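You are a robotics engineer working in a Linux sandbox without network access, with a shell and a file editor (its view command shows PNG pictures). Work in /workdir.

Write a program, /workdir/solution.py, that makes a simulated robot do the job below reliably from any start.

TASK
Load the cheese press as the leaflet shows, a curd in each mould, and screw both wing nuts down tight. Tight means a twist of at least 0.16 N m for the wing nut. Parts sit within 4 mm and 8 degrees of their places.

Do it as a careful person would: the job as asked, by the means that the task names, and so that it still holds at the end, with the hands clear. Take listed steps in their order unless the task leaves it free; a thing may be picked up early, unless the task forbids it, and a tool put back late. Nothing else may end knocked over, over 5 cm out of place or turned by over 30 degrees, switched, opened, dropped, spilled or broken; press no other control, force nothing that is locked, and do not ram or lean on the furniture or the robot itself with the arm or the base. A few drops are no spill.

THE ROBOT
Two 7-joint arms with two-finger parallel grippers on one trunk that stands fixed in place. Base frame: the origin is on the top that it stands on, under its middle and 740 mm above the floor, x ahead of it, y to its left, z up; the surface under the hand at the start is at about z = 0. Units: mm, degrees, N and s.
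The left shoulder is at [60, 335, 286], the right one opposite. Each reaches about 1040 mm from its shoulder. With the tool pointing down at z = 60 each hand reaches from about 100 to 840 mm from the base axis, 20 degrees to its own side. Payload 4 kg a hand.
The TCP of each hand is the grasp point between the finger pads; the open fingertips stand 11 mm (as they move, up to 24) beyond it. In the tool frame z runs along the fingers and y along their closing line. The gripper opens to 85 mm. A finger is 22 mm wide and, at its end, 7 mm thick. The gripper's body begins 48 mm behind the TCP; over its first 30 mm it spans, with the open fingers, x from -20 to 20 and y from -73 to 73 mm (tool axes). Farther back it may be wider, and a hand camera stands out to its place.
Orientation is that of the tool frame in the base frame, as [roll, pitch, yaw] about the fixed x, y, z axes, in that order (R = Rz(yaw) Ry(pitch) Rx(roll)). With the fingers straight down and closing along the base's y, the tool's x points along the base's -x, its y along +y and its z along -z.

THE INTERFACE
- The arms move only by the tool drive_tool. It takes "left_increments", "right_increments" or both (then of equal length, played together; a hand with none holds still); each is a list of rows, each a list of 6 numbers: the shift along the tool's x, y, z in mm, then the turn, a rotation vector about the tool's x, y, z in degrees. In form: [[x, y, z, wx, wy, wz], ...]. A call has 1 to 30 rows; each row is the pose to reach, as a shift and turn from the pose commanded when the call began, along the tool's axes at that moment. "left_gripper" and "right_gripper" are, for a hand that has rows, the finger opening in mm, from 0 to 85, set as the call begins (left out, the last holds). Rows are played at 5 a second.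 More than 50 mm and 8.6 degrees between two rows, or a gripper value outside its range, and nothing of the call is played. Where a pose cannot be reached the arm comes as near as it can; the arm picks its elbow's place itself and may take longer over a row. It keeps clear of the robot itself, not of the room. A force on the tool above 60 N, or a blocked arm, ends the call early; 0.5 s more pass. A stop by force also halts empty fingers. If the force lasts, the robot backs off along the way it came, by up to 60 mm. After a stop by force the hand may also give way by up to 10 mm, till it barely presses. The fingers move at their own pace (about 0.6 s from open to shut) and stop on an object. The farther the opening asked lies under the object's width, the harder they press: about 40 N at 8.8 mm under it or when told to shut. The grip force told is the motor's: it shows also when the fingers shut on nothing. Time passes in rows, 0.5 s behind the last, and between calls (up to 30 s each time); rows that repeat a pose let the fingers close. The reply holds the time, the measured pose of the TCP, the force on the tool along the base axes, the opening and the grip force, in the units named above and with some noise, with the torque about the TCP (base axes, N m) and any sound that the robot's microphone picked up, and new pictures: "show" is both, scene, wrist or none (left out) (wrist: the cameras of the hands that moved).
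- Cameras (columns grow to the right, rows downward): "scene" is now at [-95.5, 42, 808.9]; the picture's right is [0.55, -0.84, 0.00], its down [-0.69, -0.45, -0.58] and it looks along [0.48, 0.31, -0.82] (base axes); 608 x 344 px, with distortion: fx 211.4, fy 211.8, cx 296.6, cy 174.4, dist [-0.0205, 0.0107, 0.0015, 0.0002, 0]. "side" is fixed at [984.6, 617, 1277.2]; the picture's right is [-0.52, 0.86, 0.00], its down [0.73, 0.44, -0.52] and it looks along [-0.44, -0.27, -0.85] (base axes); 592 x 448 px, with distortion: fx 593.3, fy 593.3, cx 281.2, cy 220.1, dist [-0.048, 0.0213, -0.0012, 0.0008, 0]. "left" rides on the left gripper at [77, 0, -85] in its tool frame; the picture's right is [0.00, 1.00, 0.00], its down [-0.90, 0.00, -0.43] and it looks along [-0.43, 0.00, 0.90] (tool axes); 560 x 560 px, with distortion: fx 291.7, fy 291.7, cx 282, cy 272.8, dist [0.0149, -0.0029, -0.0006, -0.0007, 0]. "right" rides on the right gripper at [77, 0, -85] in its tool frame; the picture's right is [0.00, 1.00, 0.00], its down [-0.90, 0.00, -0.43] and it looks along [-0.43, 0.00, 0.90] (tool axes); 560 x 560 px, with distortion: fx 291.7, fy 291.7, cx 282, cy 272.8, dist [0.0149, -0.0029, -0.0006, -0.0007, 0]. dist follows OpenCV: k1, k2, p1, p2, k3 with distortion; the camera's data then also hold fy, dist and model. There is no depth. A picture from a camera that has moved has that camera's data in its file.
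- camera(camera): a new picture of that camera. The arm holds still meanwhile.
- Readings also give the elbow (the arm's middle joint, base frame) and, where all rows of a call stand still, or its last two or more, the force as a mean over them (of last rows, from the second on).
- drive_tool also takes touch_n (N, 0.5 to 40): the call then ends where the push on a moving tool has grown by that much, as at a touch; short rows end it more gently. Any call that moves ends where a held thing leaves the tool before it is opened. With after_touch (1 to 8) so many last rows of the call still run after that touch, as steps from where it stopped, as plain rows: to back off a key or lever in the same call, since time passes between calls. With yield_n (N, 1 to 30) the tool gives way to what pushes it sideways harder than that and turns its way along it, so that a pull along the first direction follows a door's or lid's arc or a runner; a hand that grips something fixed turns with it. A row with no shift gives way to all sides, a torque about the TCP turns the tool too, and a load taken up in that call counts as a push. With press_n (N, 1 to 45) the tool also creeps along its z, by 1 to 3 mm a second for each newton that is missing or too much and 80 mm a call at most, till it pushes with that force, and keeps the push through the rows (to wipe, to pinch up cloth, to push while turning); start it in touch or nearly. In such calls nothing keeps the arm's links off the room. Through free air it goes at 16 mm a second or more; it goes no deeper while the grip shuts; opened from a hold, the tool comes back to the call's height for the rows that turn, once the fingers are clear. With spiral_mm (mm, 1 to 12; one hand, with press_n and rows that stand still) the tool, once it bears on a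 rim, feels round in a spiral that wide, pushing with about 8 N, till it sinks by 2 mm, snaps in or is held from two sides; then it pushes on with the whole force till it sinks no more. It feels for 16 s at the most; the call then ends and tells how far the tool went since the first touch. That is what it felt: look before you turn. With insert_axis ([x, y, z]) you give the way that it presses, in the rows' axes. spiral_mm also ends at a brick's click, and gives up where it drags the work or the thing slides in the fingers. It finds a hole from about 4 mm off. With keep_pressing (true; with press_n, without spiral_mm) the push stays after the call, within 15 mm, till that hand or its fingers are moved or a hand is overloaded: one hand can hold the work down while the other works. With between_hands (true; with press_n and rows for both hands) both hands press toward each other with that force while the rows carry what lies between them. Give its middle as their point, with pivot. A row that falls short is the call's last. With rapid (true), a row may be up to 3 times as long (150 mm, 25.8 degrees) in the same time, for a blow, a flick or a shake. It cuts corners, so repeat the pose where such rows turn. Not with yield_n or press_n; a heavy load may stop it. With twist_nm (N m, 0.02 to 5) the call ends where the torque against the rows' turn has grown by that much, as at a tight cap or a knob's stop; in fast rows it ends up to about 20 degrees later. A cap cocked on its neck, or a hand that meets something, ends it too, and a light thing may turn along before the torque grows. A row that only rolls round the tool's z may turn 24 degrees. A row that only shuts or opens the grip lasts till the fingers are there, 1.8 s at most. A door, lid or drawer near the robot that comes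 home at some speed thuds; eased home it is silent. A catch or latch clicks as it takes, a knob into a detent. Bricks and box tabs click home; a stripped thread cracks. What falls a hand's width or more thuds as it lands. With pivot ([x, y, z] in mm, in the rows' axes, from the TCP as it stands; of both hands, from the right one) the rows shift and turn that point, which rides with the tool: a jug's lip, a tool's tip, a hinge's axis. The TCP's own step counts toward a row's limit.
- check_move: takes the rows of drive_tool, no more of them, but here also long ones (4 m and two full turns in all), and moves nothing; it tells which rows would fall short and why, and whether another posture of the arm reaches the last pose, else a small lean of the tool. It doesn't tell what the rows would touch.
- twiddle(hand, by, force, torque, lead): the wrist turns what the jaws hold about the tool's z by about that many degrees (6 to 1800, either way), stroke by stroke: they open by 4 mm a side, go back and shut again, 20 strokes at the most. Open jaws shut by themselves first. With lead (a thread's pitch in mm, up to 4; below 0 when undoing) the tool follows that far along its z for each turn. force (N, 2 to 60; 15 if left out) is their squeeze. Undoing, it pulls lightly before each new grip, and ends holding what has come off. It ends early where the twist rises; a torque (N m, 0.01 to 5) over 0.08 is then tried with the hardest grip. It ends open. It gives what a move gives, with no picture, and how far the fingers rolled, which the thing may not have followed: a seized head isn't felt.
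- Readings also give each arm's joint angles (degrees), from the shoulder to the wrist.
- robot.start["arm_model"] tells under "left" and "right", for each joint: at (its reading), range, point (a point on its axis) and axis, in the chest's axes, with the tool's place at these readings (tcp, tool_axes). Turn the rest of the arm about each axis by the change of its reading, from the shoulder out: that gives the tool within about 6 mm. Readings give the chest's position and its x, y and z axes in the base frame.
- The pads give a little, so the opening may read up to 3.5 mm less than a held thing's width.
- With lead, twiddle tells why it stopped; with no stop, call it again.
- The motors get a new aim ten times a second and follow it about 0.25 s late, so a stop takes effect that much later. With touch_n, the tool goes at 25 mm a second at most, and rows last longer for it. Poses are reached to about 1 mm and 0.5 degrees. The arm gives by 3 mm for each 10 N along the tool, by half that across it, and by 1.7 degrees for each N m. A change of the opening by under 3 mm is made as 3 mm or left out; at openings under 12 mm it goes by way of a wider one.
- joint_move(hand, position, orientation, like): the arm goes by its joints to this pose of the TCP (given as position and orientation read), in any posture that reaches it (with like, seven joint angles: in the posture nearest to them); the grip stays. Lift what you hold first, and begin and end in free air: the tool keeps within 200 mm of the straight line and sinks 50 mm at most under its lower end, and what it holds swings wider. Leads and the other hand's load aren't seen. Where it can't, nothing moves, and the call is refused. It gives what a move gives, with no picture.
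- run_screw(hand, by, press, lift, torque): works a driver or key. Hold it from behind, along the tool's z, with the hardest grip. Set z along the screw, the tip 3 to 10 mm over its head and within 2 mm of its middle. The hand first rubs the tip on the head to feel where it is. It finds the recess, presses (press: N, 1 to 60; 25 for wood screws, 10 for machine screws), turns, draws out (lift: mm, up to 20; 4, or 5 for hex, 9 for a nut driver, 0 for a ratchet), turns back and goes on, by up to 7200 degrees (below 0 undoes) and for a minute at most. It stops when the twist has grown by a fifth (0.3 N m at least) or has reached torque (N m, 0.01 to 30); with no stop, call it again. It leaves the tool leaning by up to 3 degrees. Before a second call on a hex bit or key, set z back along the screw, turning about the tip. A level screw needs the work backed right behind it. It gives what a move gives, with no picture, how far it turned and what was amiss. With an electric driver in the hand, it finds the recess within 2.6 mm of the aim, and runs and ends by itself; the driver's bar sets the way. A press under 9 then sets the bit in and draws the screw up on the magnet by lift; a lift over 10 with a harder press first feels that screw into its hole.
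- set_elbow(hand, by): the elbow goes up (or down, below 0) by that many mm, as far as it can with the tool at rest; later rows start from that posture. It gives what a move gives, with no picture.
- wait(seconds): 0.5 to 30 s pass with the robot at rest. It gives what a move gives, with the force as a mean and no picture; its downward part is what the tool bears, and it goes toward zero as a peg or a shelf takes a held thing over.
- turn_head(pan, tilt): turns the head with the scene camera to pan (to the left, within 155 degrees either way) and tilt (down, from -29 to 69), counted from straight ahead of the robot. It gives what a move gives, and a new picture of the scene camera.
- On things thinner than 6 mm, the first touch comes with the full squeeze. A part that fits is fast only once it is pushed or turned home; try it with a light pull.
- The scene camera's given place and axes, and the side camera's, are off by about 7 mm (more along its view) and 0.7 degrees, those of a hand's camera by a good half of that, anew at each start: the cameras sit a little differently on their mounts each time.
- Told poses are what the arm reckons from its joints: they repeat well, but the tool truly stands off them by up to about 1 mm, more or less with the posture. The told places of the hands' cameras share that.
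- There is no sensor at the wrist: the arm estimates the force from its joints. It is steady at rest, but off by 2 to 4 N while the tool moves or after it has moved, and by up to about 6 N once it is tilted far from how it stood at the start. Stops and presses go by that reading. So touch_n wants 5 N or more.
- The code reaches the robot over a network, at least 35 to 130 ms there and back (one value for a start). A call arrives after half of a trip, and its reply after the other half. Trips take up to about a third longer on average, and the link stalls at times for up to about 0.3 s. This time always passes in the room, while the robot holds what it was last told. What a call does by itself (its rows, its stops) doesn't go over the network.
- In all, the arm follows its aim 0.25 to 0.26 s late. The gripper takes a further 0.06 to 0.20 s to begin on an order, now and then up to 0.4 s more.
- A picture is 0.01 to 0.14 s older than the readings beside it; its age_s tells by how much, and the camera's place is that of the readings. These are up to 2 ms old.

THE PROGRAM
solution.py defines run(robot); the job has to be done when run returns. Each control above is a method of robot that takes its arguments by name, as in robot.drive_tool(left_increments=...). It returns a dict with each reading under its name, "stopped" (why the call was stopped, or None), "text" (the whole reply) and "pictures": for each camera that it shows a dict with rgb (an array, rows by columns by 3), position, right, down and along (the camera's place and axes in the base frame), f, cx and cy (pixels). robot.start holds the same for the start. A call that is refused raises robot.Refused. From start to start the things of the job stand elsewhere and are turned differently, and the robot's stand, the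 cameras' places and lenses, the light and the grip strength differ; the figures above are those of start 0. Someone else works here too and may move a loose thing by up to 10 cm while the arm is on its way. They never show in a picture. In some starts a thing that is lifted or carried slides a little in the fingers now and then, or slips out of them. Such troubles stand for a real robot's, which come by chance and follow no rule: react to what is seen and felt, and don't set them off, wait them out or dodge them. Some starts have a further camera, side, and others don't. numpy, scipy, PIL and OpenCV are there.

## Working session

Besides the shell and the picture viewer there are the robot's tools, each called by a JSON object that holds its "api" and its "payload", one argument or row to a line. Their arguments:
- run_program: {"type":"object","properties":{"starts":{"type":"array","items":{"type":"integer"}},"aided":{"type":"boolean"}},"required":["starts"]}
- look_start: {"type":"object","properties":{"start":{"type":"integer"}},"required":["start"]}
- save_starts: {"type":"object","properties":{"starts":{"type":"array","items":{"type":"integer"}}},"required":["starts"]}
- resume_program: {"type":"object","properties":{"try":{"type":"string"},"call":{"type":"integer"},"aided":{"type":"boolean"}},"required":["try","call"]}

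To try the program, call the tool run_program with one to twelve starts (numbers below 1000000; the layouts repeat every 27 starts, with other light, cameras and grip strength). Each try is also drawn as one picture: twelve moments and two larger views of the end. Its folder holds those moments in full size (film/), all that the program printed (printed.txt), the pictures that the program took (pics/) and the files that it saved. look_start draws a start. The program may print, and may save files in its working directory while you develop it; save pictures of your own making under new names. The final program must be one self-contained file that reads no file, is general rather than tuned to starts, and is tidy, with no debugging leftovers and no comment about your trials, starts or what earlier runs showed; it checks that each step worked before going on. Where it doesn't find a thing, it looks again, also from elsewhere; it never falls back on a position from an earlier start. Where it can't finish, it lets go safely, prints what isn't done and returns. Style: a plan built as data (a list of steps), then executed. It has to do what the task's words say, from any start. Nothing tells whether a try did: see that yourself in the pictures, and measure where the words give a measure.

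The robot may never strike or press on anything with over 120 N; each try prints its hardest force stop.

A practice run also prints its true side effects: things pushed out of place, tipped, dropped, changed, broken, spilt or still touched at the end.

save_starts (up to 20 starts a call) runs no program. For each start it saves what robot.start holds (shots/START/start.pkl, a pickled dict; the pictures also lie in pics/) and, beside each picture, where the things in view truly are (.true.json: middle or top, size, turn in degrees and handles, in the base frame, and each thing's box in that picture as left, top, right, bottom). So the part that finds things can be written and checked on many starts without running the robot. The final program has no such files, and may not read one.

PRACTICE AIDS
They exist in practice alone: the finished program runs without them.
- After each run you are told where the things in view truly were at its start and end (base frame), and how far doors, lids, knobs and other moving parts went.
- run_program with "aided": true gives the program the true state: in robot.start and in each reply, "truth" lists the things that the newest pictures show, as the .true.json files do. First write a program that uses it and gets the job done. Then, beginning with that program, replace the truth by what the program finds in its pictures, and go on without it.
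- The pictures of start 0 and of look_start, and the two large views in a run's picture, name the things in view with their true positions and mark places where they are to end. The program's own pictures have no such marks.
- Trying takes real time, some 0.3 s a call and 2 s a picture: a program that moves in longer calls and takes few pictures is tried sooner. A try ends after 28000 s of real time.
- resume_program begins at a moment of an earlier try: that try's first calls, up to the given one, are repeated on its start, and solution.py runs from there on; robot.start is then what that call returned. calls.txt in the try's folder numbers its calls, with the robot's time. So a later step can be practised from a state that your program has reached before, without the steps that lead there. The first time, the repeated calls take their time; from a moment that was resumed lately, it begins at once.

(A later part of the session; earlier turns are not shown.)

```bash
cd /workdir && cat src/f_plan.py && cat tp1.py dev.py par.sh build.sh
```

```text
# ---------------------------------------------------------------- the job as data

@dataclass(frozen=True, eq=False)
class Step:
    """A part goes onto the thing that an earlier step has set."""
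    name: str
    kind: Kind
    onto: str
    x: float            # along the thing it goes onto
    z: float            # the part's underside over that thing's
    entry: float        # how far over its place it first meets what guides it
    fall: float = 0.0   # how far over its place it is let go
    screw: bool = False


PLAN = [
    Step("tray", TRAY, "base", 0, 35, entry=10),
    Step("first mould", MOULD, "tray", -MOULD_X, 4, entry=16),
    Step("second mould", MOULD, "tray", MOULD_X, 4, entry=16),
    Step("first curd", CURD, "first mould", 0, 4, entry=66, fall=29),
    Step("second curd", CURD, "second mould", 0, 4, entry=66, fall=29),
    Step("first follower", FOLLOWER, "first mould", 0, 58, entry=12),
    Step("second follower", FOLLOWER, "second mould", 0, 58, entry=12),
    Step("bar", BAR, "base", 0, 141, entry=76),
    Step("first spring", SPRING, "base", -ROD_X, 161, entry=56),
    Step("second spring", SPRING, "base", ROD_X, 161, entry=56),
    Step("first washer", WASHER, "base", -ROD_X, 201, entry=16),
    Step("second washer", WASHER, "base", ROD_X, 201, entry=16),
    Step("first wing nut", NUT, "base", -ROD_X, ROD_TOP, entry=0, screw=True),
    Step("second wing nut", NUT, "base", ROD_X, ROD_TOP, entry=0, screw=True),
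]


@dataclass(frozen=True)
class Hold:
    """The pads close to `shut` on a part this wide, between two heights along its axis."""
    width: float
    shut: float
    low: float
    high: float
    lean: float = 65.0          # how far the hand may lean against the part's axis as it fits it
    spots: tuple = ((0.0, 0.0),)


UPRIGHT_HOLDS = {
    TRAY: Hold(2.7, 0, 7, 20, 25, ((0, 43.6), (0, -43.6))),
    MOULD: Hold(58, 51, 45, 70, 35),
    CURD: Hold(48, 41.5, 41, 54, 25),
    FOLLOWER: Hold(24, 14, 21, 44, 35),
    BAR: Hold(36, 26, 3, 20, 45, ((0, 0), (30, 0), (-30, 0))),
    SPRING: Hold(18, 8, 20, 40),
    WASHER: Hold(28, 18, 1.2, 8, 45),
    NUT: Hold(19, 9, 1.5, 12.5, 4),
}
LYING_HOLDS = {
    MOULD: Hold(58, 51, 30, 46, 0),
    CURD: Hold(48, 41.5, 21, 37, 0),
    FOLLOWER: Hold(24, 14, 24, 38, 0),
    SPRING: Hold(18, 8, 16, 32),
    WASHER: Hold(28, 18, 0, 8, 0),
    NUT: Hold(48, 38, 11, 27, 0),
}
SELF_RIGHTING = {MOULD: 15, CURD: 15, FOLLOWER: 30, WASHER: 30}
START_TURN = 270.0


# ---------------------------------------------------------------- planning

HOVER = 55.0
PADS = 18


def hand_balls(opening):
    """Balls (x, y, z, radius) that cover the hand, in the tool's axes; the first PADS are the fingertips."""
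    y, tip = opening / 2, fingertip(opening)
    pads = [(x, y + 3.5, tip - z, 3.5) for x in (-7.5, 0, 7.5) for z in (3.5, 11, 19)]
    finger = [(x, *ball) for x in (-5, 5) for ball in
              [(y + 8, tip - 29, 8), (y + 18, tip - 45, 12), (y / 2 + 36, tip / 2 - 58, 16), (53, -66, 18)]]
    finger += [(x, y / 2 + 12, tip / 2 - 60, 8) for x in (-12, 12)]
    body = [(0, y, -70, 22) for y in (-18, 18)] + [(0, 0, -100, 38), (0, 0, -130, 38)]
    body += [(0, 0, z, 47) for z in (-165, -205, -250, -300)]
    body += [(48, 0, -100, 16), (72, 0, -92, 20), (87, 0, -92, 20), (-38, 0, -90, 20), (-38, 0, -106, 20)]
    body += [(x, y, -146, 20) for x in (45, 70) for y in (-28, 0, 28)]
    mirror = np.array([1, -1, 1, 1])
    return np.r_[pads, pads * mirror, finger, finger * mirror, body]


def pad_place(lean, low, high, width):
    """Where the TCP is, ahead and up from a part's axis, when leaning pads cover it best from low to high."""
    x, z = np.meshgrid(np.linspace(-11, 11, 12), fingertip(width) - np.linspace(0, 30, 31))
    c, s = np.cos(np.radians(lean)), np.sin(np.radians(lean))
    ahead, up = x * c + z * s, x * s - z * c
    height = low - up.min()
    return -ahead[height + up <= high].mean(), height


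@dataclass
class Grasp:
    arm: Arm
    pose: np.ndarray
    held: np.ndarray        # the part's pose in the tool's axes
    hold: Hold
    opening: float
    cost: float = 0.0

    @property
    def lean(self):
        """The tool's lean when the part stands upright."""
        return float(np.degrees(np.arctan2(self.held[0, 2], -self.held[2, 2])))

    @property
    def release(self):
        return self.hold.width + 9


@dataclass
class Carry:
    """A grasp, and the tool poses at which the part could then be let go, the best first."""
    grasp: Grasp
    goals: list
    cost: float
    final: bool


class Planner:
    """Finds grasps, places and ways that the arms can reach without touching anything."""

    def __init__(self, scene, arms):
        self.scene, self.arms, self.shunned = scene, arms, []

    def balls(self, arm, poses, opening):
        hand = hand_balls(opening)
        wrist, elbow = arm.wrist(poses), arm.posture(poses)[1]
        forearm = wrist[:, None] + np.linspace(0.2, 1, 5)[:, None] * (elbow - wrist)[:, None]
        centres = np.einsum("nij,mj->nmi", poses[:, :3, :3], hand[:, :3]) + poses[:, None, :3, 3]
        return np.concatenate([centres, forearm], 1), np.r_[hand[:, 3], np.full(5, 48)]

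    def room(self, arm, poses, opening, ignore=(), load=None, ignore_pads=()):
        """For each pose, how far the hand and its load stay from everything beyond the least that they need."""
        poses = np.asarray(poses)
        centres, radii = self.balls(arm, poses.reshape(-1, 4, 4), opening)
        needs = radii + np.where(np.arange(len(radii)) < PADS, 0.3, 3.0)
        if load is not None:
            points = load.kind.edges[::max(1, len(load.kind.edges) // 90), 0]
            points = np.r_[carry(load.pose, points), load.corners[::max(1, len(load.corners) // 24)]]
            flat = poses.reshape(-1, 4, 4)
            centres = np.concatenate([centres, np.einsum("nij,mj->nmi", flat[:, :3, :3], points) + flat[:, None, :3, 3]], 1)
            needs = np.r_[needs, np.zeros(len(points))]
        room = (centres[..., 2] - needs).min(1)
        low, high = centres.min(1) - 90, centres.max(1) + 90
        for thing in self.scene.besides(*ignore):
            corners = thing.corners
            near = np.flatnonzero(((low < corners.max(0)) & (high > corners.min(0))).all(1))
            first = PADS if thing in ignore_pads else 0
            if len(near):
                gaps = thing.distance(centres[near, first:], 90.0) - needs[first:] - (8 if thing in self.scene.robot else 0)
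                room[near] = np.minimum(room[near], gaps.min(1))
        for other in self.arms:
            if other is not arm:
                parked = other.parking()[None]
                theirs, their_radii = self.balls(other, parked, 85)
                upper_arm = other.shoulder + np.linspace(0, 1, 8)[:, None] * (other.posture(parked)[1][0] - other.shoulder)
                theirs = np.r_[theirs[0, their_radii > 15], upper_arm]
                their_radii = np.r_[their_radii[their_radii > 15], np.full(8, 55)]
                big = np.flatnonzero(needs > 15)
                gaps = np.linalg.norm(centres[:, big, None] - theirs, axis=-1) - needs[big, None] - their_radii - 15
                room = np.minimum(room, gaps.min((1, 2)))
        return np.minimum(room, 40).reshape(poses.shape[:-2])

    def rate(self, arm, poses, opening, lifts, **options):
        """What it costs to come straight down onto each pose; infinite where that can't be done."""
        columns = shifted(poses[:, None], np.array(lifts, float)[:, None] * UP)
        ease = arm.ease(columns).min(1)
        cost = np.where(ease > 0, np.maximum(0, 25 - ease) / 12, np.inf)
        able = np.flatnonzero(ease > 0)
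        if len(able):
            room = self.room(arm, columns[able], opening, **options)
            cost[able] += np.where(room.min(1) > 0, np.maximum(0, 7 - room[:, 1:].min(1)) / 5, np.inf)
        for other, pose in self.shunned:
            if other is arm:
                alike = (np.einsum("nij,ij->n", poses[:, :3, :3], pose[:3, :3]) > 2.8)
                cost += 2.5 * (alike & (np.linalg.norm(poses[:, :3, 3] - pose[:3, 3], axis=1) < 25))
        return cost

    def grasp_at(self, arm, part, heading, lean, spot):
        """The grasp with this heading and lean; the closing fingers set the part square to them."""
        ahead, closing = level(heading), level(heading - 90)
        square = np.degrees(np.cross(part.axis, unit(part.axis - closing * (part.axis @ closing))))
        pose = nudged(part.pose, part.middle, np.r_[0, 0, 0, square])
        slant = np.degrees(np.arctan2(pose[:3, 2] @ ahead, pose[2, 2]))
        if part.tilt < 50:
            hold = UPRIGHT_HOLDS[part.kind]
            forward, height = pad_place(lean + slant, hold.low, hold.high, hold.width)
            position = carry(pose, [*spot, height]) + forward * np.cross(pose[:3, 2], closing)
        else:
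            hold = LYING_HOLDS[part.kind]
            middle = carry(pose, [0, 0, (hold.low + hold.high) / 2])
            forward, height = pad_place(lean, max(middle[2] - 9, part.corners[:, 2].min() + 1.5), middle[2] + 8, hold.width)
            position = np.r_[(middle + forward * ahead)[:2], height]
        tool = tool_pose(position, heading, lean)
        return Grasp(arm, tool, inverse(tool) @ pose, hold, min(85, hold.width + (20 if part.kind is TRAY else 15)),
                     (np.linalg.norm(square) / 8) ** 2)

    def headings(self, part):
        if part.kind.period and part.tilt < 50:
            return bearing(part.pose[:3, 0]) + np.array([0, 180])
        around = bearing(part.axis) + np.arange(0, 360, 15)
        return around[np.abs(level(around - 90) @ part.axis) < 0.15]

    def grasps(self, arm, part, leans=(0, 12, -12, 24, -24, -35, 35, 45, -45, 55, 62)):
        """All grasps of this part that the arm can take."""
        holds = UPRIGHT_HOLDS if part.tilt < 50 else LYING_HOLDS
        if part.kind not in holds or np.linalg.norm(part.middle - arm.shoulder) > 1050:
            return []
        ways = [part, part.reversed()] if part.kind.reversible and part.tilt >= 50 else [part]
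        grasps = []
        for way in ways:
            for heading in self.headings(way):
                slant = np.degrees(np.arctan2(way.axis @ level(heading), way.axis[2])) if way.tilt < 50 else 0
                grasps += [self.grasp_at(arm, way, heading, lean - slant, spot)
                           for lean in leans for spot in holds[part.kind].spots]
        return self.affordable(grasps, part)

    def affordable(self, grasps, part):
        """Adds to each grasp what its pose costs, and narrows the opening where room is scarce."""
        if not grasps:
            return []
        arm, hold, opening = grasps[0].arm, grasps[0].hold, grasps[0].opening
        poses = np.array([grasp.pose for grasp in grasps])
        cost = self.rate(arm, poses, opening, (0, 6, 15, 32, HOVER), ignore_pads=[part])
        tight = np.flatnonzero(np.isinf(cost))
        if len(tight):
            cost[tight] = 1 + self.rate(arm, poses[tight], hold.width + 7, (0, 6, 15, 32, HOVER), ignore_pads=[part])
        able = np.flatnonzero(np.isfinite(cost))
        if len(able):
            cost[able[self.room(arm, poses[able], hold.width, ignore_pads=[part]) < 0]] = np.inf
        return [replace(grasp, opening=hold.width + 7 if i in tight else opening,
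                        cost=grasp.cost + cost[i] + (heading_and_lean(grasp.pose)[1] / 40) ** 2)
                for i, grasp in enumerate(grasps) if np.isfinite(cost[i])]

    def seat(self, step):
        """The pose that the step's part is to take."""
        under = self.scene.placed[step.onto].pose
        return pose_of(carry(under, [step.x, 0, step.z]), turn(bearing(under[:3, 0]) * UP))

    def seatings(self, step, grasp, part):
        """The tool poses that set the held part at its place, with their costs, the best first."""
        if abs(grasp.lean) > grasp.hold.lean:
            return []
        arm, seat = grasp.arm, shifted(self.seat(step), step.fall * UP)
        yaws = np.arange(0, 360, 180 if step.kind in (TRAY, BAR) else 10)
        poses = np.array([seat @ pose_of(rotation=turn(yaw * UP)) @ inverse(grasp.held) for yaw in yaws])
        top = step.entry - step.fall + 25
        cost = self.rate(arm, poses, grasp.release, np.r_[0, np.arange(8, top, 16), top], ignore=[part])
        if step.screw:
            cost += [0 if np.isfinite(c) and self.can_turn(arm, pose, START_TURN) else np.inf for pose, c in zip(poses, cost)]
        cost += (grasp.lean / 35) ** 2
        return [(cost[i], poses[i]) for i in np.argsort(cost) if np.isfinite(cost[i])]

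    def can_turn(self, arm, pose, by):
        """Whether the wrist can turn this far clockwise from the pose without going round through its limit."""
        turned = np.array([pose @ pose_of(rotation=turn(angle * UP)) for angle in np.linspace(0, by, 13)])
        return arm.ease(turned).min() > 0

    def direct(self, step, part, arms, leans=None):
        """The best way to take the part straight to its place, or None."""
        best = None
        for arm in arms:
            known = {}
            for grasp in sorted(self.grasps(arm, part, *[leans] if leans else []), key=lambda grasp: grasp.cost):
                if best and grasp.cost > best.cost:
                    break
                key = (round(grasp.lean), *np.round(inverse(grasp.held)[:2, 3] if part.kind in (TRAY, BAR) else []))
                if key not in known:
                    known[key] = self.seatings(step, grasp, part)
                if known[key]:
                    cost, goal = min(((cost + self.travel(arm, grasp.pose, goal), goal) for cost, goal in known[key]),
                                     key=lambda option: option[0])
                    if not best or grasp.cost + cost < best.cost:
                        best = Carry(grasp, [goal], grasp.cost + cost, True)
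        return best

    def travel(self, arm, start, end):
        a, b = arm.polar(start), arm.polar(end)
        return np.linalg.norm(end[:2, 3] - start[:2, 3]) / 800 + abs(a[3] - b[3]) / 500

    def free_spots(self, part):
        """Places on the bare table with room for the part and a hand."""
        x, y = np.meshgrid(np.arange(150, 900, 30), np.arange(-750, 750, 30))
        spots = np.r_[np.c_[x.ravel(), y.ravel(), np.full(x.size, 4)], [[*part.middle[:2], 4]]]
        spots = spots[self.scene.on_table(spots) > part.kind.radius + 70]
        gaps = np.min([thing.distance(spots, 250.0) for thing in self.scene.besides(part)], axis=0) - part.kind.radius
        return spots[gaps > 25, :2], gaps[gaps > 25]

    def settings(self, grasp, part, spot, rest=0.0):
        """The tool poses that set the held part down at a spot, upright or tilted by rest, with their costs."""
        arm, options = grasp.arm, []
        headings = np.arange(0, 360, 15)
        for left in {0, SELF_RIGHTING.get(part.kind, 0)}:
            lean = np.sign(grasp.lean) * (abs(grasp.lean) - rest - left)
            if abs(lean) > 70 or (left and abs(grasp.lean) < 50):
                continue
            poses = np.array([tool_pose(np.zeros(3), heading, lean) for heading in headings])
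            corners = carry(poses[0] @ grasp.held, part.kind.corners)
            balls = hand_balls(grasp.release)
            lowest = (carry(poses[0], balls[:, :3])[:, 2] - balls[:, 3] - np.where(np.arange(len(balls)) < PADS, 0.5, 3.5)).min()
            fall = max(0, corners[:, 2].min() - lowest)
            if fall > (10 if part.kind in SELF_RIGHTING else 0.5):
                continue
            middles = (poses @ grasp.held)[:, :3] @ np.r_[part.kind.middle, 1]
            poses = shifted(poses, np.c_[spot - middles[:, :2], np.full(len(poses), fall - corners[:, 2].min())])
            cost = self.rate(arm, poses, grasp.release, (0, 8, 20, 38, HOVER), ignore=[part])
            cost += left / 10 + fall / 4 + (lean / 60) ** 2 + [self.travel(arm, grasp.pose, pose) for pose in poses]
            options += [(c, pose) for c, pose in zip(cost, poses) if np.isfinite(c)]
        return sorted(options, key=lambda option: option[0])

    def by_table(self, step, part):
        """The best way to set the part down on the table so that it can go to its place from there, or None."""
        spots, gaps = self.free_spots(part)
        seat = self.seat(step)[:2, 3]
        best = None
        for arm in self.arms:
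            grasps = sorted(self.grasps(arm, part), key=lambda grasp: grasp.cost + max(0, abs(grasp.lean) - 55) / 8)
            grasps = list({round(grasp.lean / 10): grasp for grasp in grasps[::-1]}.values())
            grasps = sorted(grasps, key=lambda grasp: grasp.cost + max(0, abs(grasp.lean) - 55) / 8)[:3]
            for taker in self.arms if grasps else ():
                probe = self.grasp_at(taker, Thing(part.kind, np.eye(4)), 0, 0, UPRIGHT_HOLDS[part.kind].spots[0])
                if not self.seatings(step, probe, part) and not self.seatings(
                        step, self.grasp_at(taker, Thing(part.kind, np.eye(4)), 0, 24, probe.hold.spots[0]), part):
                    continue
                reach = [np.linalg.norm(spots - a.shoulder[:2], axis=1) for a in (arm, taker)]
                effort = ((np.linalg.norm(spots - part.middle[:2], axis=1) + np.linalg.norm(spots - seat, axis=1)) / 800
                          + np.maximum(0, 70 - gaps) / 30 + np.maximum(0, np.abs(reach[1] - 470) - 130) / 40
                          + np.maximum(0, np.abs(reach[0] - 520) - 170) / 60)
                tried = []
                for spot in spots[np.argsort(effort)]:
                    if len(tried) == 6 or (best and len(tried) >= 2):
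                        break
                    if all(np.linalg.norm(spot - other) > 70 for other in tried):
                        tried.append(spot)
                        for grasp in grasps:
                            option = self.stopover(step, part, grasp, spot, taker)
                            if option and (not best or option.cost < best.cost):
                                best = option
        return best

    def stopover(self, step, part, grasp, spot, taker):
        before = part.pose
        try:
            for cost, goal in self.settings(grasp, part, spot)[:8 if part.kind.period else 1]:
                landed = goal @ grasp.held
                part.pose = part.kind.resting(UPRIGHT, *spot, bearing(landed[:3, 0]))
                onward = self.direct(step, part, [taker], (0,) if step.screw else (0, 24))
                if onward:
                    return Carry(grasp, [goal], 2 + grasp.cost + cost + onward.cost, False)
        finally:
            part.pose = before
        return None

    def choose(self, step, parts):
        """The part to take next and what to do with it."""
        options = [(part, self.direct(step, part, self.arms)) for part in parts]
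        if not any(carry and carry.cost < 5 for _, carry in options):
            options += [(part, self.by_table(step, part)) for part in parts]
        return min((option for option in options if option[1]), key=lambda option: option[1].cost, default=(None, None))

    def route(self, arm, start, end, opening, load=None, ignore=()):
        """Poses from start to end: straight up, round the shoulder no higher than is needed, and straight down."""
        tops = [thing.corners[:, 2].max() for thing in self.scene.loose(TRAY, BAR, *SMALL_PARTS) if thing not in ignore]
        hanging = 25 if load is None else -(carry(start @ load.pose, load.kind.corners)[:, 2].min() - start[2, 3])
        floor = min(max(tops, default=25), 75) + 12 + hanging
        middle = (start[:3, 3] + end[:3, 3]) / 2
        sidesteps = [[shifted(end, 150 * level(way))] for way in range(0, 360, 45)]
        sidesteps += [[shifted(start, 150 * level(way))] for way in range(0, 360, 90)]
        sidesteps += [[arm.from_polar([430, bearing(middle - arm.shoulder), middle[2], 0, 0])]]
        best, least = None, np.inf
        for stops in [[]] + sidesteps:
            corners = [start, *stops, end]
            way = np.array([start] + [pose for a, b in zip(corners, corners[1:]) for pose in arm.arc(a, b, 22, 9)])
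            way[:, 2, 3] = floor if load is not None else np.maximum(floor, np.linspace(start[2, 3], end[2, 3], len(way)))
            if len(way) > least:
                continue
            poses = self.lifted(arm, way, start, end, opening, load, ignore)
            if poses is not None:
                cost = len(way) + np.maximum(0, poses[:, 2, 3] - way[0, 2, 3]).sum() / (60 if load is not None else 400)
                if cost < least:
                    best, least = poses, cost
                if not stops and (load is None or poses[:, 2, 3].max() < max(floor, end[2, 3]) + 45):
                    break
        if best is None:
            raise Trouble("there is no free way for the arm")
        return list(best)

    def lifted(self, arm, way, start, end, opening, load, ignore):
        """The way, raised over what stands in it and joined to its start and end, or None."""
        margin, heights, waiting = 8 if load is not None else 14, np.full(len(way), np.nan), np.arange(len(way))
        for lift in np.arange(0, 330, 15):
            poses = shifted(way[waiting], lift * UP)
            free = arm.ease(poses) > 0
            if free.any():
                free[free] = self.room(arm, poses[free], opening, ignore, load) > margin
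            heights[waiting[free]], waiting = poses[free, 2, 3], waiting[~free]
            if not len(waiting):
                break
        else:
            return None
        heights = np.lib.stride_tricks.sliding_window_view(np.pad(heights, 1, "edge"), 3).max(1)
        way = shifted(way, (heights - way[:, 2, 3])[:, None] * UP)
        ends = [start, *way, end]
        poses = np.array([pose for a, b in zip(ends, ends[1:]) for pose in straight(a, b, 25, 10)])
        room = self.room(arm, np.r_[poses, [start]], opening, ignore, load)
        return poses if arm.ease(poses).min() > min(0, arm.ease(start)) - 2 and room.min() > min(0, room[-1]) - 1 else None


from dev import *
import pickle
def layout(s):
    T={}
    fs=glob.glob(f'shots/{s}/pics/*.true.json')
    for t in [t for f in fs for t in json.load(open(f))['things']]+[t for f in glob.glob(f'runs/019_start{s+27}/survey.json') for t in json.load(open(f))['truth']]: T[t['name'],tuple(t['centre'])]=t
    out=[]
    for t in T.values():
        k=NAMES[t['name']]; R=turn([90,0,0]) if k is NUT else ON_SIDE if t['tilt']==90 else UPRIGHT
        z=t['foot_top_z'][0] if t['tilt'] in(0,90) else 8
        out.append(Thing(k,k.resting(R,*t['centre'][:2],t['yaw'],z)))
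    return out
def world(s):
    rob=types.SimpleNamespace(start=pickle.load(open(f'shots/{s}/start.pkl','rb')),Refused=Exception)
    link=Link(rob); arms=[Arm(link,x) for x in('left','right')]
    sc=Scene([a.shoulder for a in arms]); sc.things=layout(s)
    hull=cv2.convexHull(np.concatenate([t.corners[:,:2] for t in sc.things]).astype(np.float32))
    sc.on_table=lambda P:np.array([cv2.pointPolygonTest(hull,(float(p[0]),float(p[1])),True)+90 for p in P])
    sc.placed['base']=sc.of(BASE)[0]
    return sc,arms,Planner(sc,arms)
if __name__=='__main__':
  for s in map(int,sys.argv[1:]):
    sc,arms,pl=world(s); t0=time.time(); out=[]; tr=0
    for step in PLAN:
        o=''
        for k in range(3):
            part,c=pl.choose(step,sc.loose(step.kind))
            if c is None: o+='FAIL'; part=sc.loose(step.kind)[0]; break
            g=c.grasp; a=g.arm; lean=heading_and_lean(g.pose)[1]; t1=time.time()
            try:
                pl.route(a,a.parking(),shifted(g.pose,HOVER*UP),g.opening)
                r=pl.route(a,shifted(g.pose,20*UP),shifted(c.goals[0],(step.entry-step.fall+25 if c.final else 20)*UP),g.hold.width,Thing(part.kind,g.held),[part]); 
                h=max(carry(p@g.held,part.kind.corners)[:,2].min() for p in r)-(step.entry+25+pl.seat(step)[2,3] if c.final else 87)
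            except Trouble: h=999
            tr+=time.time()-t1
            o+=a.side[0].upper()+(f'{lean:.0f}' if abs(lean)>1 else '')+(f'^{h:.0f}' if h>45 else '')
            if c.final: o+=f'({c.cost:.0f})' if c.cost>3.5 else ''; break
            o+='>'; l=c.goals[0]@g.held; part.pose=part.kind.resting(UPRIGHT,*carry(l,part.kind.middle)[:2],bearing(l[:3,0]))
        part.pose=pl.seat(step); sc.placed[step.name]=part; out.append(step.kind.name.split()[-1][:2]+':'+o)
    print(s,f'{time.time()-t0:.0f}s/{tr:.0f}',*out,flush=True)
import glob,json,sys,time,types,numpy as np,cv2
np.set_printoptions(suppress=True,precision=2,linewidth=200)
src=''.join(open(f).read() for f in sorted(glob.glob('/workdir/src/*.py')))
open('/tmp/sol_dev.py','w').write(src); sys.path.insert(0,'/tmp')
from sol_dev import *
import sol_dev as S
from cam import hcat,vcat
NAMES={'cheese follower':FOLLOWER,'cheese mould':MOULD,'cheese press base':BASE,'coil spring':SPRING,'fresh curd':CURD,'leaflet':LEAFLET,'pressing bar':BAR,'thick washer':WASHER,'whey tray':TRAY,'wing nut':NUT,'slate board':SLATE,'peg board':PEG_BOARD}
def picture(f):
    d=json.load(open(f.replace('.png','.json'))); d['rgb']=cv2.imread(f)[...,::-1]; return d
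def new_eyes(): return {'left':Eye([3,3,3,.4,.4,.4]),'right':Eye([3,3,3,.4,.4,.4]),'scene':Eye([6,6,8,.7,.7,.7])}
def load(run,eyes=None,first=1,last=10**6):
    eyes=eyes or new_eyes(); V=[]
    for f in sorted(glob.glob(f'{run}/pics/*.png'),key=lambda f:int(f.split('/')[-1].split('_')[0])):
        n,c=f.split('/')[-1][:-4].split('_')
        if first<=int(n)<=last and c in eyes:
            v=View(picture(f),eyes[c],c!='scene'); v.file=f; v.cam=c; v.n=int(n); V.append(v)
    return eyes,V
def truth(run):
    out=[]
    for t in json.load(open(run+'/survey.json'))['truth']:
        k=NAMES[t['name']]; R=turn([90,0,0]) if k is NUT else ON_SIDE if t['tilt']==90 else UPRIGHT
        th=Thing(k,k.resting(R,*t['centre'][:2],t['yaw'],t['foot_top_z'][0])); th.t=t; out.append(th)
    return out
def draw(view,things,scale=1,col=(0,255,0),reach=None):
    im=cv2.resize(view.rgb[...,::-1].copy(),None,fx=scale,fy=scale,interpolation=cv2.INTER_CUBIC)
    for t in things:
        tr=trace(t,view,[o for o in things if o is not t],reach or 2)
        if tr is None: continue
        for (u,v),o,s in zip(view.project(tr[0])[0],tr[2],tr[3]):
            c=col if (s>.5 and abs(o)<1.2) else (0,0,255)
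            cv2.circle(im,(int(((u+.5)*scale-.5)*8),int(((v+.5)*scale-.5)*8)),4 if scale>1 else 1,c,-1,shift=3)
    return im
def crop(view,things,thing,size=250,half=None):
    uv,l=view.project(thing.middle); h=half or max(20,int(thing.kind.radius*1.3*view.lens[0,0]/l[2])); s=size/(2*h)
    return cv2.getRectSubPix(draw(view,things,s),(size,size),tuple(map(float,(uv+.5)*s-.5)))
#!/bin/bash
# par.sh script runs...: two processes
s=$1; shift; n=$(( ($#+1)/2 )); A=("$@")
OMP_NUM_THREADS=1 OPENBLAS_NUM_THREADS=1 python $s "${A[@]:0:$n}" >/tmp/o1 2>&1 & OMP_NUM_THREADS=1 OPENBLAS_NUM_THREADS=1 python $s "${A[@]:$n}" >/tmp/o2 2>&1; wait; cat /tmp/o1 /tmp/o2
#!/bin/sh
# build.sh [extra files]: concatenates the sources into solution.py
cd /workdir && cat src/*.py "$@" > solution.py
```

```bash
cd /workdir && cat src/d_vision.py
```

```text
# ---------------------------------------------------------------- seeing

# Colours are told against the table's: ranges of log brightness, of log(red / green) and of log(blue / green).
COLOURS = {
    "table": [(-0.3, 0.15), (-0.012, 0.012), (-0.012, 0.012)],
    "white": [(0.38, 9.0), (-0.06, 0.03), (-0.13, 0.03)],
    "cream": [(0.0, 9.0), (-0.04, 0.05), (-0.22, -0.07)],
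    "blue": [(-1.2, 0.5), (-1.0, -0.25), (0.22, 1.0)],
    "brass": [(-1.3, 0.7), (0.03, 0.45), (-2.0, -0.42)],
    "red": [(-0.8, 0.0), (0.22, 0.4), (-0.27, -0.1)],
    "wood": [(-0.05, 0.35), (0.08, 0.18), (-0.3, -0.17)],
    "slate": [(-0.8, -0.4), (-0.1, -0.045), (0.06, 0.13)],
}
COLOUR_FADE = np.array([0.18, 0.04, 0.05], np.float32)

# What grows from the background into a thing: weights for brightness, red, blue and fine texture.
TONES = {"white": (1.7, 0, 0, 0), "steel": (3.0, 0, 0, 0), "coil": (2.0, 0, 0, 0.9), "blue": (0, -1.3, 1.3, 0),
         "brass": (0, 0, -1.8, 0), "red": (0, 3.6, 0, 0), "wood": (0, 2.0, -3.3, 0), "slate": (-2.4, 0, 0, 0)}


def blur(image, sigma):
    return cv2.GaussianBlur(image, (0, 0), sigma)


class Eye:
    """What is learnt about one camera: how it sits on its mount, and the colour it gives the table."""

    def __init__(self, slack):
        self.mount, self.slack, self.tints = np.eye(4), np.array(slack, float), np.zeros((80, 80))

    def note(self, logs):
        logs = logs[(logs[..., 0] > 4.4) & (logs[..., 0] < 5.3)]
        self.tints += np.histogram2d(logs[:, 1], logs[:, 2], 80, [(-0.16, 0.16)] * 2)[0]

    def tint(self):
        return (np.array(np.unravel_index(blur(self.tints, 1).argmax(), self.tints.shape)) + 0.5) * 0.004 - 0.16


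class View:
    """A picture without distortion, and the camera that took it."""

    def __init__(self, picture, eye, on_hand=True):
        self.lens = np.array([[picture["f"], 0, picture["cx"]], [0, picture.get("fy", picture["f"]), picture["cy"]], [0, 0, 1]])
        self.rgb = cv2.undistort(np.ascontiguousarray(picture["rgb"]), self.lens, np.array(picture.get("dist", np.zeros(5)), float))
        u, _, v = np.linalg.svd(np.array([picture["right"], picture["down"], picture["along"]], float).T)
        self.told, self.eye, self.on_hand, self.paints = pose_of(picture["position"], u @ v), eye, on_hand, {}
        self.up, self.shadowed = UP, 0.1
        logs = np.log(blur(self.rgb.astype(np.float32), 0.6) + 4)
        self.logs = np.stack([logs.mean(-1), logs[..., 0] - logs[..., 1], logs[..., 2] - logs[..., 1]], -1)
        eye.note(blur(self.logs, 2)[::3, ::3])

    @property
    def pose(self):
        return self.told @ self.eye.mount

    @cached_property
    def colours(self):
        tint, logs = self.eye.tint(), blur(self.logs, 2)[::3, ::3].reshape(-1, 3)
        table = logs[(np.abs(logs[:, 1:] - tint) < 0.008).all(1) & (logs[:, 0] > 4.4)]
        brightness = np.percentile(table[:, 0], 55) if len(table) > 600 else 4.93
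        return self.logs - np.array([brightness, *tint], np.float32)

    @cached_property
    def tones(self):
        return np.dstack([np.exp(self.colours[..., 0]), self.colours[..., 1:], self.paint("busy")])

    @cached_property
    def clear(self):
        """Where the picture shows the room and not the gripper or its own border."""
        covered = np.zeros(self.rgb.shape[:2], np.uint8)
        if self.on_hand:
            dark = ((self.colours[..., 0] < -0.8) & (np.abs(self.colours[..., 1:]) < 0.16).all(-1)).astype(np.uint8)
            dark[:int(0.55 * len(dark))] = 0
            labels = cv2.connectedComponents(cv2.morphologyEx(dark, cv2.MORPH_OPEN, np.ones((3, 3))))[1]
            covered = np.isin(labels, np.setdiff1d(labels[-12], 0)).astype(np.uint8)
            covered = cv2.morphologyEx(covered, cv2.MORPH_CLOSE, np.ones((17, 17)))
        covered[self.rgb.max(-1) == 0] = 1
        covered[[0, -1]] = covered[:, [0, -1]] = 1
        return cv2.dilate(covered, np.ones((7, 7))) == 0

    def paint(self, name):
        """How much each pixel looks like this paint, from 0 to 1."""
        if name not in self.paints:
            if name in COLOURS:
                low, high = np.array(COLOURS[name], np.float32).T
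                outside = np.maximum(low - self.colours, self.colours - high) / COLOUR_FADE
                self.paints[name] = np.clip(1 - outside.max(-1), 0, 1)
            else:
                scale = np.clip(380 / self.told[2, 3], 1, 2.5)
                brightness = blur(self.colours[..., 0], 0.4 * scale)
                probe = cv2.getStructuringElement(cv2.MORPH_ELLIPSE, (2 * int(3 * scale) + 1,) * 2)
                lines = brightness - cv2.morphologyEx(brightness, cv2.MORPH_OPEN, probe)
                grey = np.clip(2 - np.abs(self.colours[..., 2]) / 0.1, 0, 1)
                self.paints["ridge"] = np.clip(lines / 0.15 - 0.15, 0, 1) * grey
                self.paints["busy"] = np.clip(3 * blur(self.paints["ridge"], 1.5 * scale), 0, 1)
        return self.paints[name]

    def from_tool(self, tool):
        """The same view with all places told in the axes of a tool at this pose."""
        view = copy(self)
        view.tones, view.clear, view.told = self.tones, self.clear, inverse(tool) @ self.told
        view.up, view.shadowed = tool[2, :3], 0.6
        return view

    def project(self, points):
        """The pixels of the points, and the points in the camera's axes."""
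        local = carry(inverse(self.pose), points)
        return local[..., :2] / np.maximum(local[..., 2:], 1) * np.diag(self.lens)[:2] + self.lens[:2, 2], local

    def shows(self, points):
        pixels, local = self.project(points)
        return (sample(self.clear.view(np.uint8), pixels) > 0) & (local[..., 2] > 30)

    def worth(self, hiders):
        """How much each pixel tells about what lies on the table."""
        columns, rows = np.meshgrid(*[np.arange(n, dtype=np.float32) for n in self.clear.shape[::-1]])
        x, y = (columns - self.lens[0, 2]) / self.lens[0, 0], (rows - self.lens[1, 2]) / self.lens[1, 1]
        up = self.pose[2, :3]
        steepness = -(x * up[0] + y * up[1] + up[2]) / np.sqrt(x * x + y * y + 1)
        worth = (np.clip(2 * steepness - 0.8, 0, 1) * self.clear).astype(np.float32)
        for thing in hiders:
            for solid in thing.kind.solids:
                shares = np.linspace(0, 1, 12)[:, None, None]
                low, high = np.split(carry(thing.pose, solid.corners), 2)
                pixels, local = self.project(np.concatenate([*(low + shares * (high - low)),
                                                             *(low + shares * (np.roll(low, 1, axis=0) - low)),
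                                                             *(high + shares * (np.roll(high, 1, axis=0) - high))]))
                if (local[:, 2] > 20).sum() > 2:
                    cv2.fillConvexPoly(worth, cv2.convexHull(pixels[local[:, 2] > 20].astype(np.int32)), 0)
        return worth


def sample(image, pixels):
    shape = pixels.shape[:-1]
    grid = np.clip(pixels, -9, 9999).astype(np.float32).reshape(-1, shape[-1] if shape else 1, 2)
    return cv2.remap(image, grid, None, cv2.INTER_LINEAR).reshape(shape + image.shape[2:])


class Chart:
    """Several views, laid over each other as seen from straight above."""

    def __init__(self, views, low, high, hiders=(), cell=2.0):
        self.views, self.low, self.cell, self.layers = views, np.array(low, float), cell, {}
        self.size = tuple(int(n) for n in (np.array(high) - self.low) / cell)
        self.worths = [view.worth(hiders) for view in views]

    def layer(self, paint, height):
        """How much the views agree on the paint at this height."""
        if paint == "covered":
            return np.clip(1.5 - 3 * self.layer("table", height), 0, 1)
        if (paint, height) not in self.layers:
            total = np.zeros(self.size[::-1] + (2,), np.float32)
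            plane = np.array([[self.cell, 0, self.low[0]], [0, self.cell, self.low[1]], [0, 0, height], [0, 0, 1]])
            for view, worth in zip(self.views, self.worths):
                total += cv2.warpPerspective(np.dstack([view.paint(paint) * worth, worth]),
                                             view.lens @ inverse(view.pose)[:3] @ plane, self.size,
                                             flags=cv2.INTER_LINEAR | cv2.WARP_INVERSE_MAP)
            self.layers[paint, height] = total[..., 0] / (total[..., 1] + 0.3)
        return self.layers[paint, height]

    def at(self, layer, points):
        return sample(layer, (np.asarray(points)[..., :2] - self.low) / self.cell)

    def vacant(self, things):
        """The cells that none of these things stands on."""
        taken = np.zeros(self.size[::-1], np.uint8)
        for thing in things:
            cv2.fillConvexPoly(taken, cv2.convexHull(((thing.corners[:, :2] - self.low) / self.cell).astype(np.int32)), 1)
        return taken == 0

    def table(self):
        """The cells within the table's outline."""
        seen = cv2.morphologyEx((self.layer("table", 0) > 0.5).astype(np.uint8), cv2.MORPH_OPEN, np.ones((5, 5)))
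        _, labels, stats, _ = cv2.connectedComponentsWithStats(seen)
        outline = cv2.convexHull(cv2.findNonZero((labels == 1 + stats[1:, cv2.CC_STAT_AREA].argmax()).astype(np.uint8)))
        return cv2.fillConvexPoly(np.zeros_like(seen), outline, 1) > 0

    def stencil(self, kind, pose, paint):
        """Positive where the thing shows its paint from above, negative around and in its holes."""
        fine = self.cell / 4
        half = 4 * int((kind.radius + 14) / self.cell)
        body = np.zeros((2 * half + 4, 2 * half + 4), np.uint8)

        def fill(solid, value):
            corners = carry(pose, solid.corners)[:, :2] / fine + half + 1.5
            cv2.fillConvexPoly(body, cv2.convexHull(np.round(corners * 8).astype(np.int32)), value, shift=3)

        for solid in kind.solids:
            fill(solid, 1)
        around = cv2.distanceTransform(1 - body, cv2.DIST_L2, 3) * fine
        if pose[2, 2] > 0.9:
            for hole in (hole for solid in kind.solids for hole in solid.holes):
                fill(hole, 0)
        gap = cv2.distanceTransform(1 - body, cv2.DIST_L2, 3) * fine
        blank = (gap > 1.5) & (np.maximum(around, gap) < (5 if paint == "ridge" else 12))
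        stencil = (body / body.sum() - blank / blank.sum()).astype(np.float32)
        return 16 * cv2.resize(stencil, None, fx=0.25, fy=0.25, interpolation=cv2.INTER_AREA)

    def guesses(self, kind, rest, support, count, where=None):
        """The likeliest places for a thing that lies in this way."""
        rotation, height, paint = rest
        layer = self.layer(paint, height + support)
        level_axis = abs(rotation[2, 2]) < 0.9
        span = 360 if level_axis else kind.period
        yaws = np.arange(0, span, min(15, (80 if paint == "ridge" else 160) * self.cell / kind.radius)) if span else [0.0]
        best, best_yaw = np.full(layer.shape, -1, np.float32), np.zeros(layer.shape, np.float32)
        for yaw in yaws:
            score = cv2.filter2D(layer, -1, self.stencil(kind, kind.resting(rotation, 0, 0, yaw), paint),
                                 borderType=cv2.BORDER_CONSTANT)
            best_yaw[score > best] = yaw
            best = np.maximum(best, score)
        found = []
        if where is not None:
            best[~where] = -1
        for _ in range(count):
            _, score, _, (column, row) = cv2.minMaxLoc(best)
            if score > 0.1:
                x, y = self.low + self.cell * np.array([column, row])
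                found.append(Thing(kind, kind.resting(rotation, x, y, best_yaw[row, column], support), look=score))
            cv2.circle(best, (column, row), int(min(kind.radius, 40) / self.cell), -1, -1)
        return found


def trace(thing, view, others, reach):
    """Looks for the thing's edges near where they should be. For each visible sample it returns the point,
    how its pixel moves across the edge per mm, the offset found in pixels, the edge's strength and its trust."""
    origin, rotation = view.pose[:3, 3], thing.pose[:3, :3]
    points, first, second = np.moveaxis(thing.kind.edges @ rotation.T, 1, 0)
    points = points + thing.pose[:3, 3]
    sight = unit(origin - points)
    facing = [(normal * sight).sum(1) for normal in (first, second)]
    outline = (facing[0] > 0) != (facing[1] > 0)
    shading = (first - second) @ view.up
    crease = (np.minimum(*facing) > 0) & (np.abs(shading) > 0.5) & (np.abs((first * second).sum(1)) < 0.5)
    keep = np.flatnonzero((outline | crease) & view.shows(points))
    for other in [thing, *others]:
        if len(keep):
            keep = keep[~other.hides(origin, points[keep])]
    if len(keep) < 6:
        return None
    points, first, second, outline, shading = (a[keep] for a in (points, first, second, outline, shading))
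    inward = np.where(outline[:, None], -first - second, np.where(shading[:, None] > 0, -second, -first))
    across = unit(np.cross(np.cross(first, second), sight[keep]))
    across *= np.sign((across * inward).sum(1))[:, None]
    pixels, local = view.project(points)
    normal = across @ view.pose[:3, :2]
    rate = across * (view.lens[0, 0] / local[:, 2] / np.linalg.norm(normal, axis=1))[:, None]
    offsets = np.arange(-reach - 1.5, reach + 1.6, 0.5)
    profiles = sample(view.tones, pixels[:, None] + unit(normal)[:, None] * offsets[:, None])
    tone = np.where(outline[:, None], TONES[thing.kind.paint], TONES["steel"])
    profiles = (profiles * tone[:, None]).sum(-1)
    slopes, offsets = profiles[:, 4:] - profiles[:, :-4], offsets[2:-2]
    before, middle, after = slopes[:, :-2], slopes[:, 1:-1], slopes[:, 2:]
    peaks = np.where((middle >= before) & (middle > after), np.clip(middle, 0, 0.6), 0)
    best = np.arange(len(keep)), (peaks * np.exp(-0.5 * (offsets[1:-1] / reach) ** 2)).argmax(1)
    bend = np.maximum(2 * middle[best] - before[best] - after[best], 1e-6)
    offset = offsets[1:-1][best[1]] + np.clip(0.25 * (after[best] - before[best]) / bend, -0.25, 0.25)
    underneath = np.minimum(first @ view.up, second @ view.up) < -0.8
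    return points, rate, offset, np.clip((peaks[best] - 0.04) / 0.2, 0, 1), np.where(underneath, view.shadowed, 1)


ON_LEVEL = (30, 30, 0.01, 0.01, 0.01, 30)
LOOSE = (30, 30, 6, 15, 15, 30)


def fit(things, views, others=(), slack=LOOSE, reaches=(5, 3, 2, 2), eyes=(), axes=np.eye(3)):
    """Moves the things, and the given eyes on their mounts, till their edges lie on those in the views.
    slack tells how far a thing may shift along and turn about the axes. Sets each thing's score."""
    blocks = {item: slice(6 * i, 6 * i + 6) for i, item in enumerate([*things, *eyes])}
    both = np.kron(np.eye(2), axes)
    stiffness = np.zeros((6 * len(blocks),) * 2)
    moved = np.zeros(6 * len(blocks))
    for thing in things:
        stiffness[blocks[thing], blocks[thing]] = both @ np.diag(np.array(slack, float) ** -2) @ both.T
    for eye in eyes:
        stiffness[blocks[eye], blocks[eye]] = np.diag(eye.slack ** -2)
        moved[blocks[eye]] = np.r_[eye.mount[:3, 3], Rotation.from_matrix(eye.mount[:3, :3]).as_rotvec(degrees=True)]
    for reach in reaches:
        matrix, vector = stiffness.copy(), -stiffness @ moved
        for thing in things:
            hiders, agreed, seen = [t for t in [*things, *others] if t is not thing], 0.0, 8.0
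            for view in views:
                traced = trace(thing, view, hiders, reach)
                if traced is None:
                    continue
                points, rate, offset, strength, trust = traced
                rows = np.zeros((len(points), len(moved)))
                rows[:, blocks[thing]] = np.c_[rate, np.radians(np.cross(points - thing.middle, rate))]
                if view.eye in blocks:
                    lever = np.radians(np.cross(points - view.pose[:3, 3], rate))
                    rows[:, blocks[view.eye]] = -np.c_[rate @ view.pose[:3, :3], lever @ view.pose[:3, :3]]
                weight = strength * trust / (1 + (offset / (0.3 * reach)) ** 2) * min(1, 40 / trust.sum()) * 2
                matrix += rows.T @ (rows * weight[:, None])
                vector += rows.T @ (offset * weight)
                agreed += (strength * trust * np.clip(2.5 - 1.25 * np.abs(offset), 0, 1)).sum()
                seen += trust.sum()
            thing.score = agreed / seen
        step = np.linalg.solve(matrix, vector)
        moved += step
        for thing in things:
            thing.pose = nudged(thing.pose, thing.middle, step[blocks[thing]])
        for eye in eyes:
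            eye.mount = eye.mount @ pose_of(step[blocks[eye]][:3], turn(step[blocks[eye]][3:]))
```

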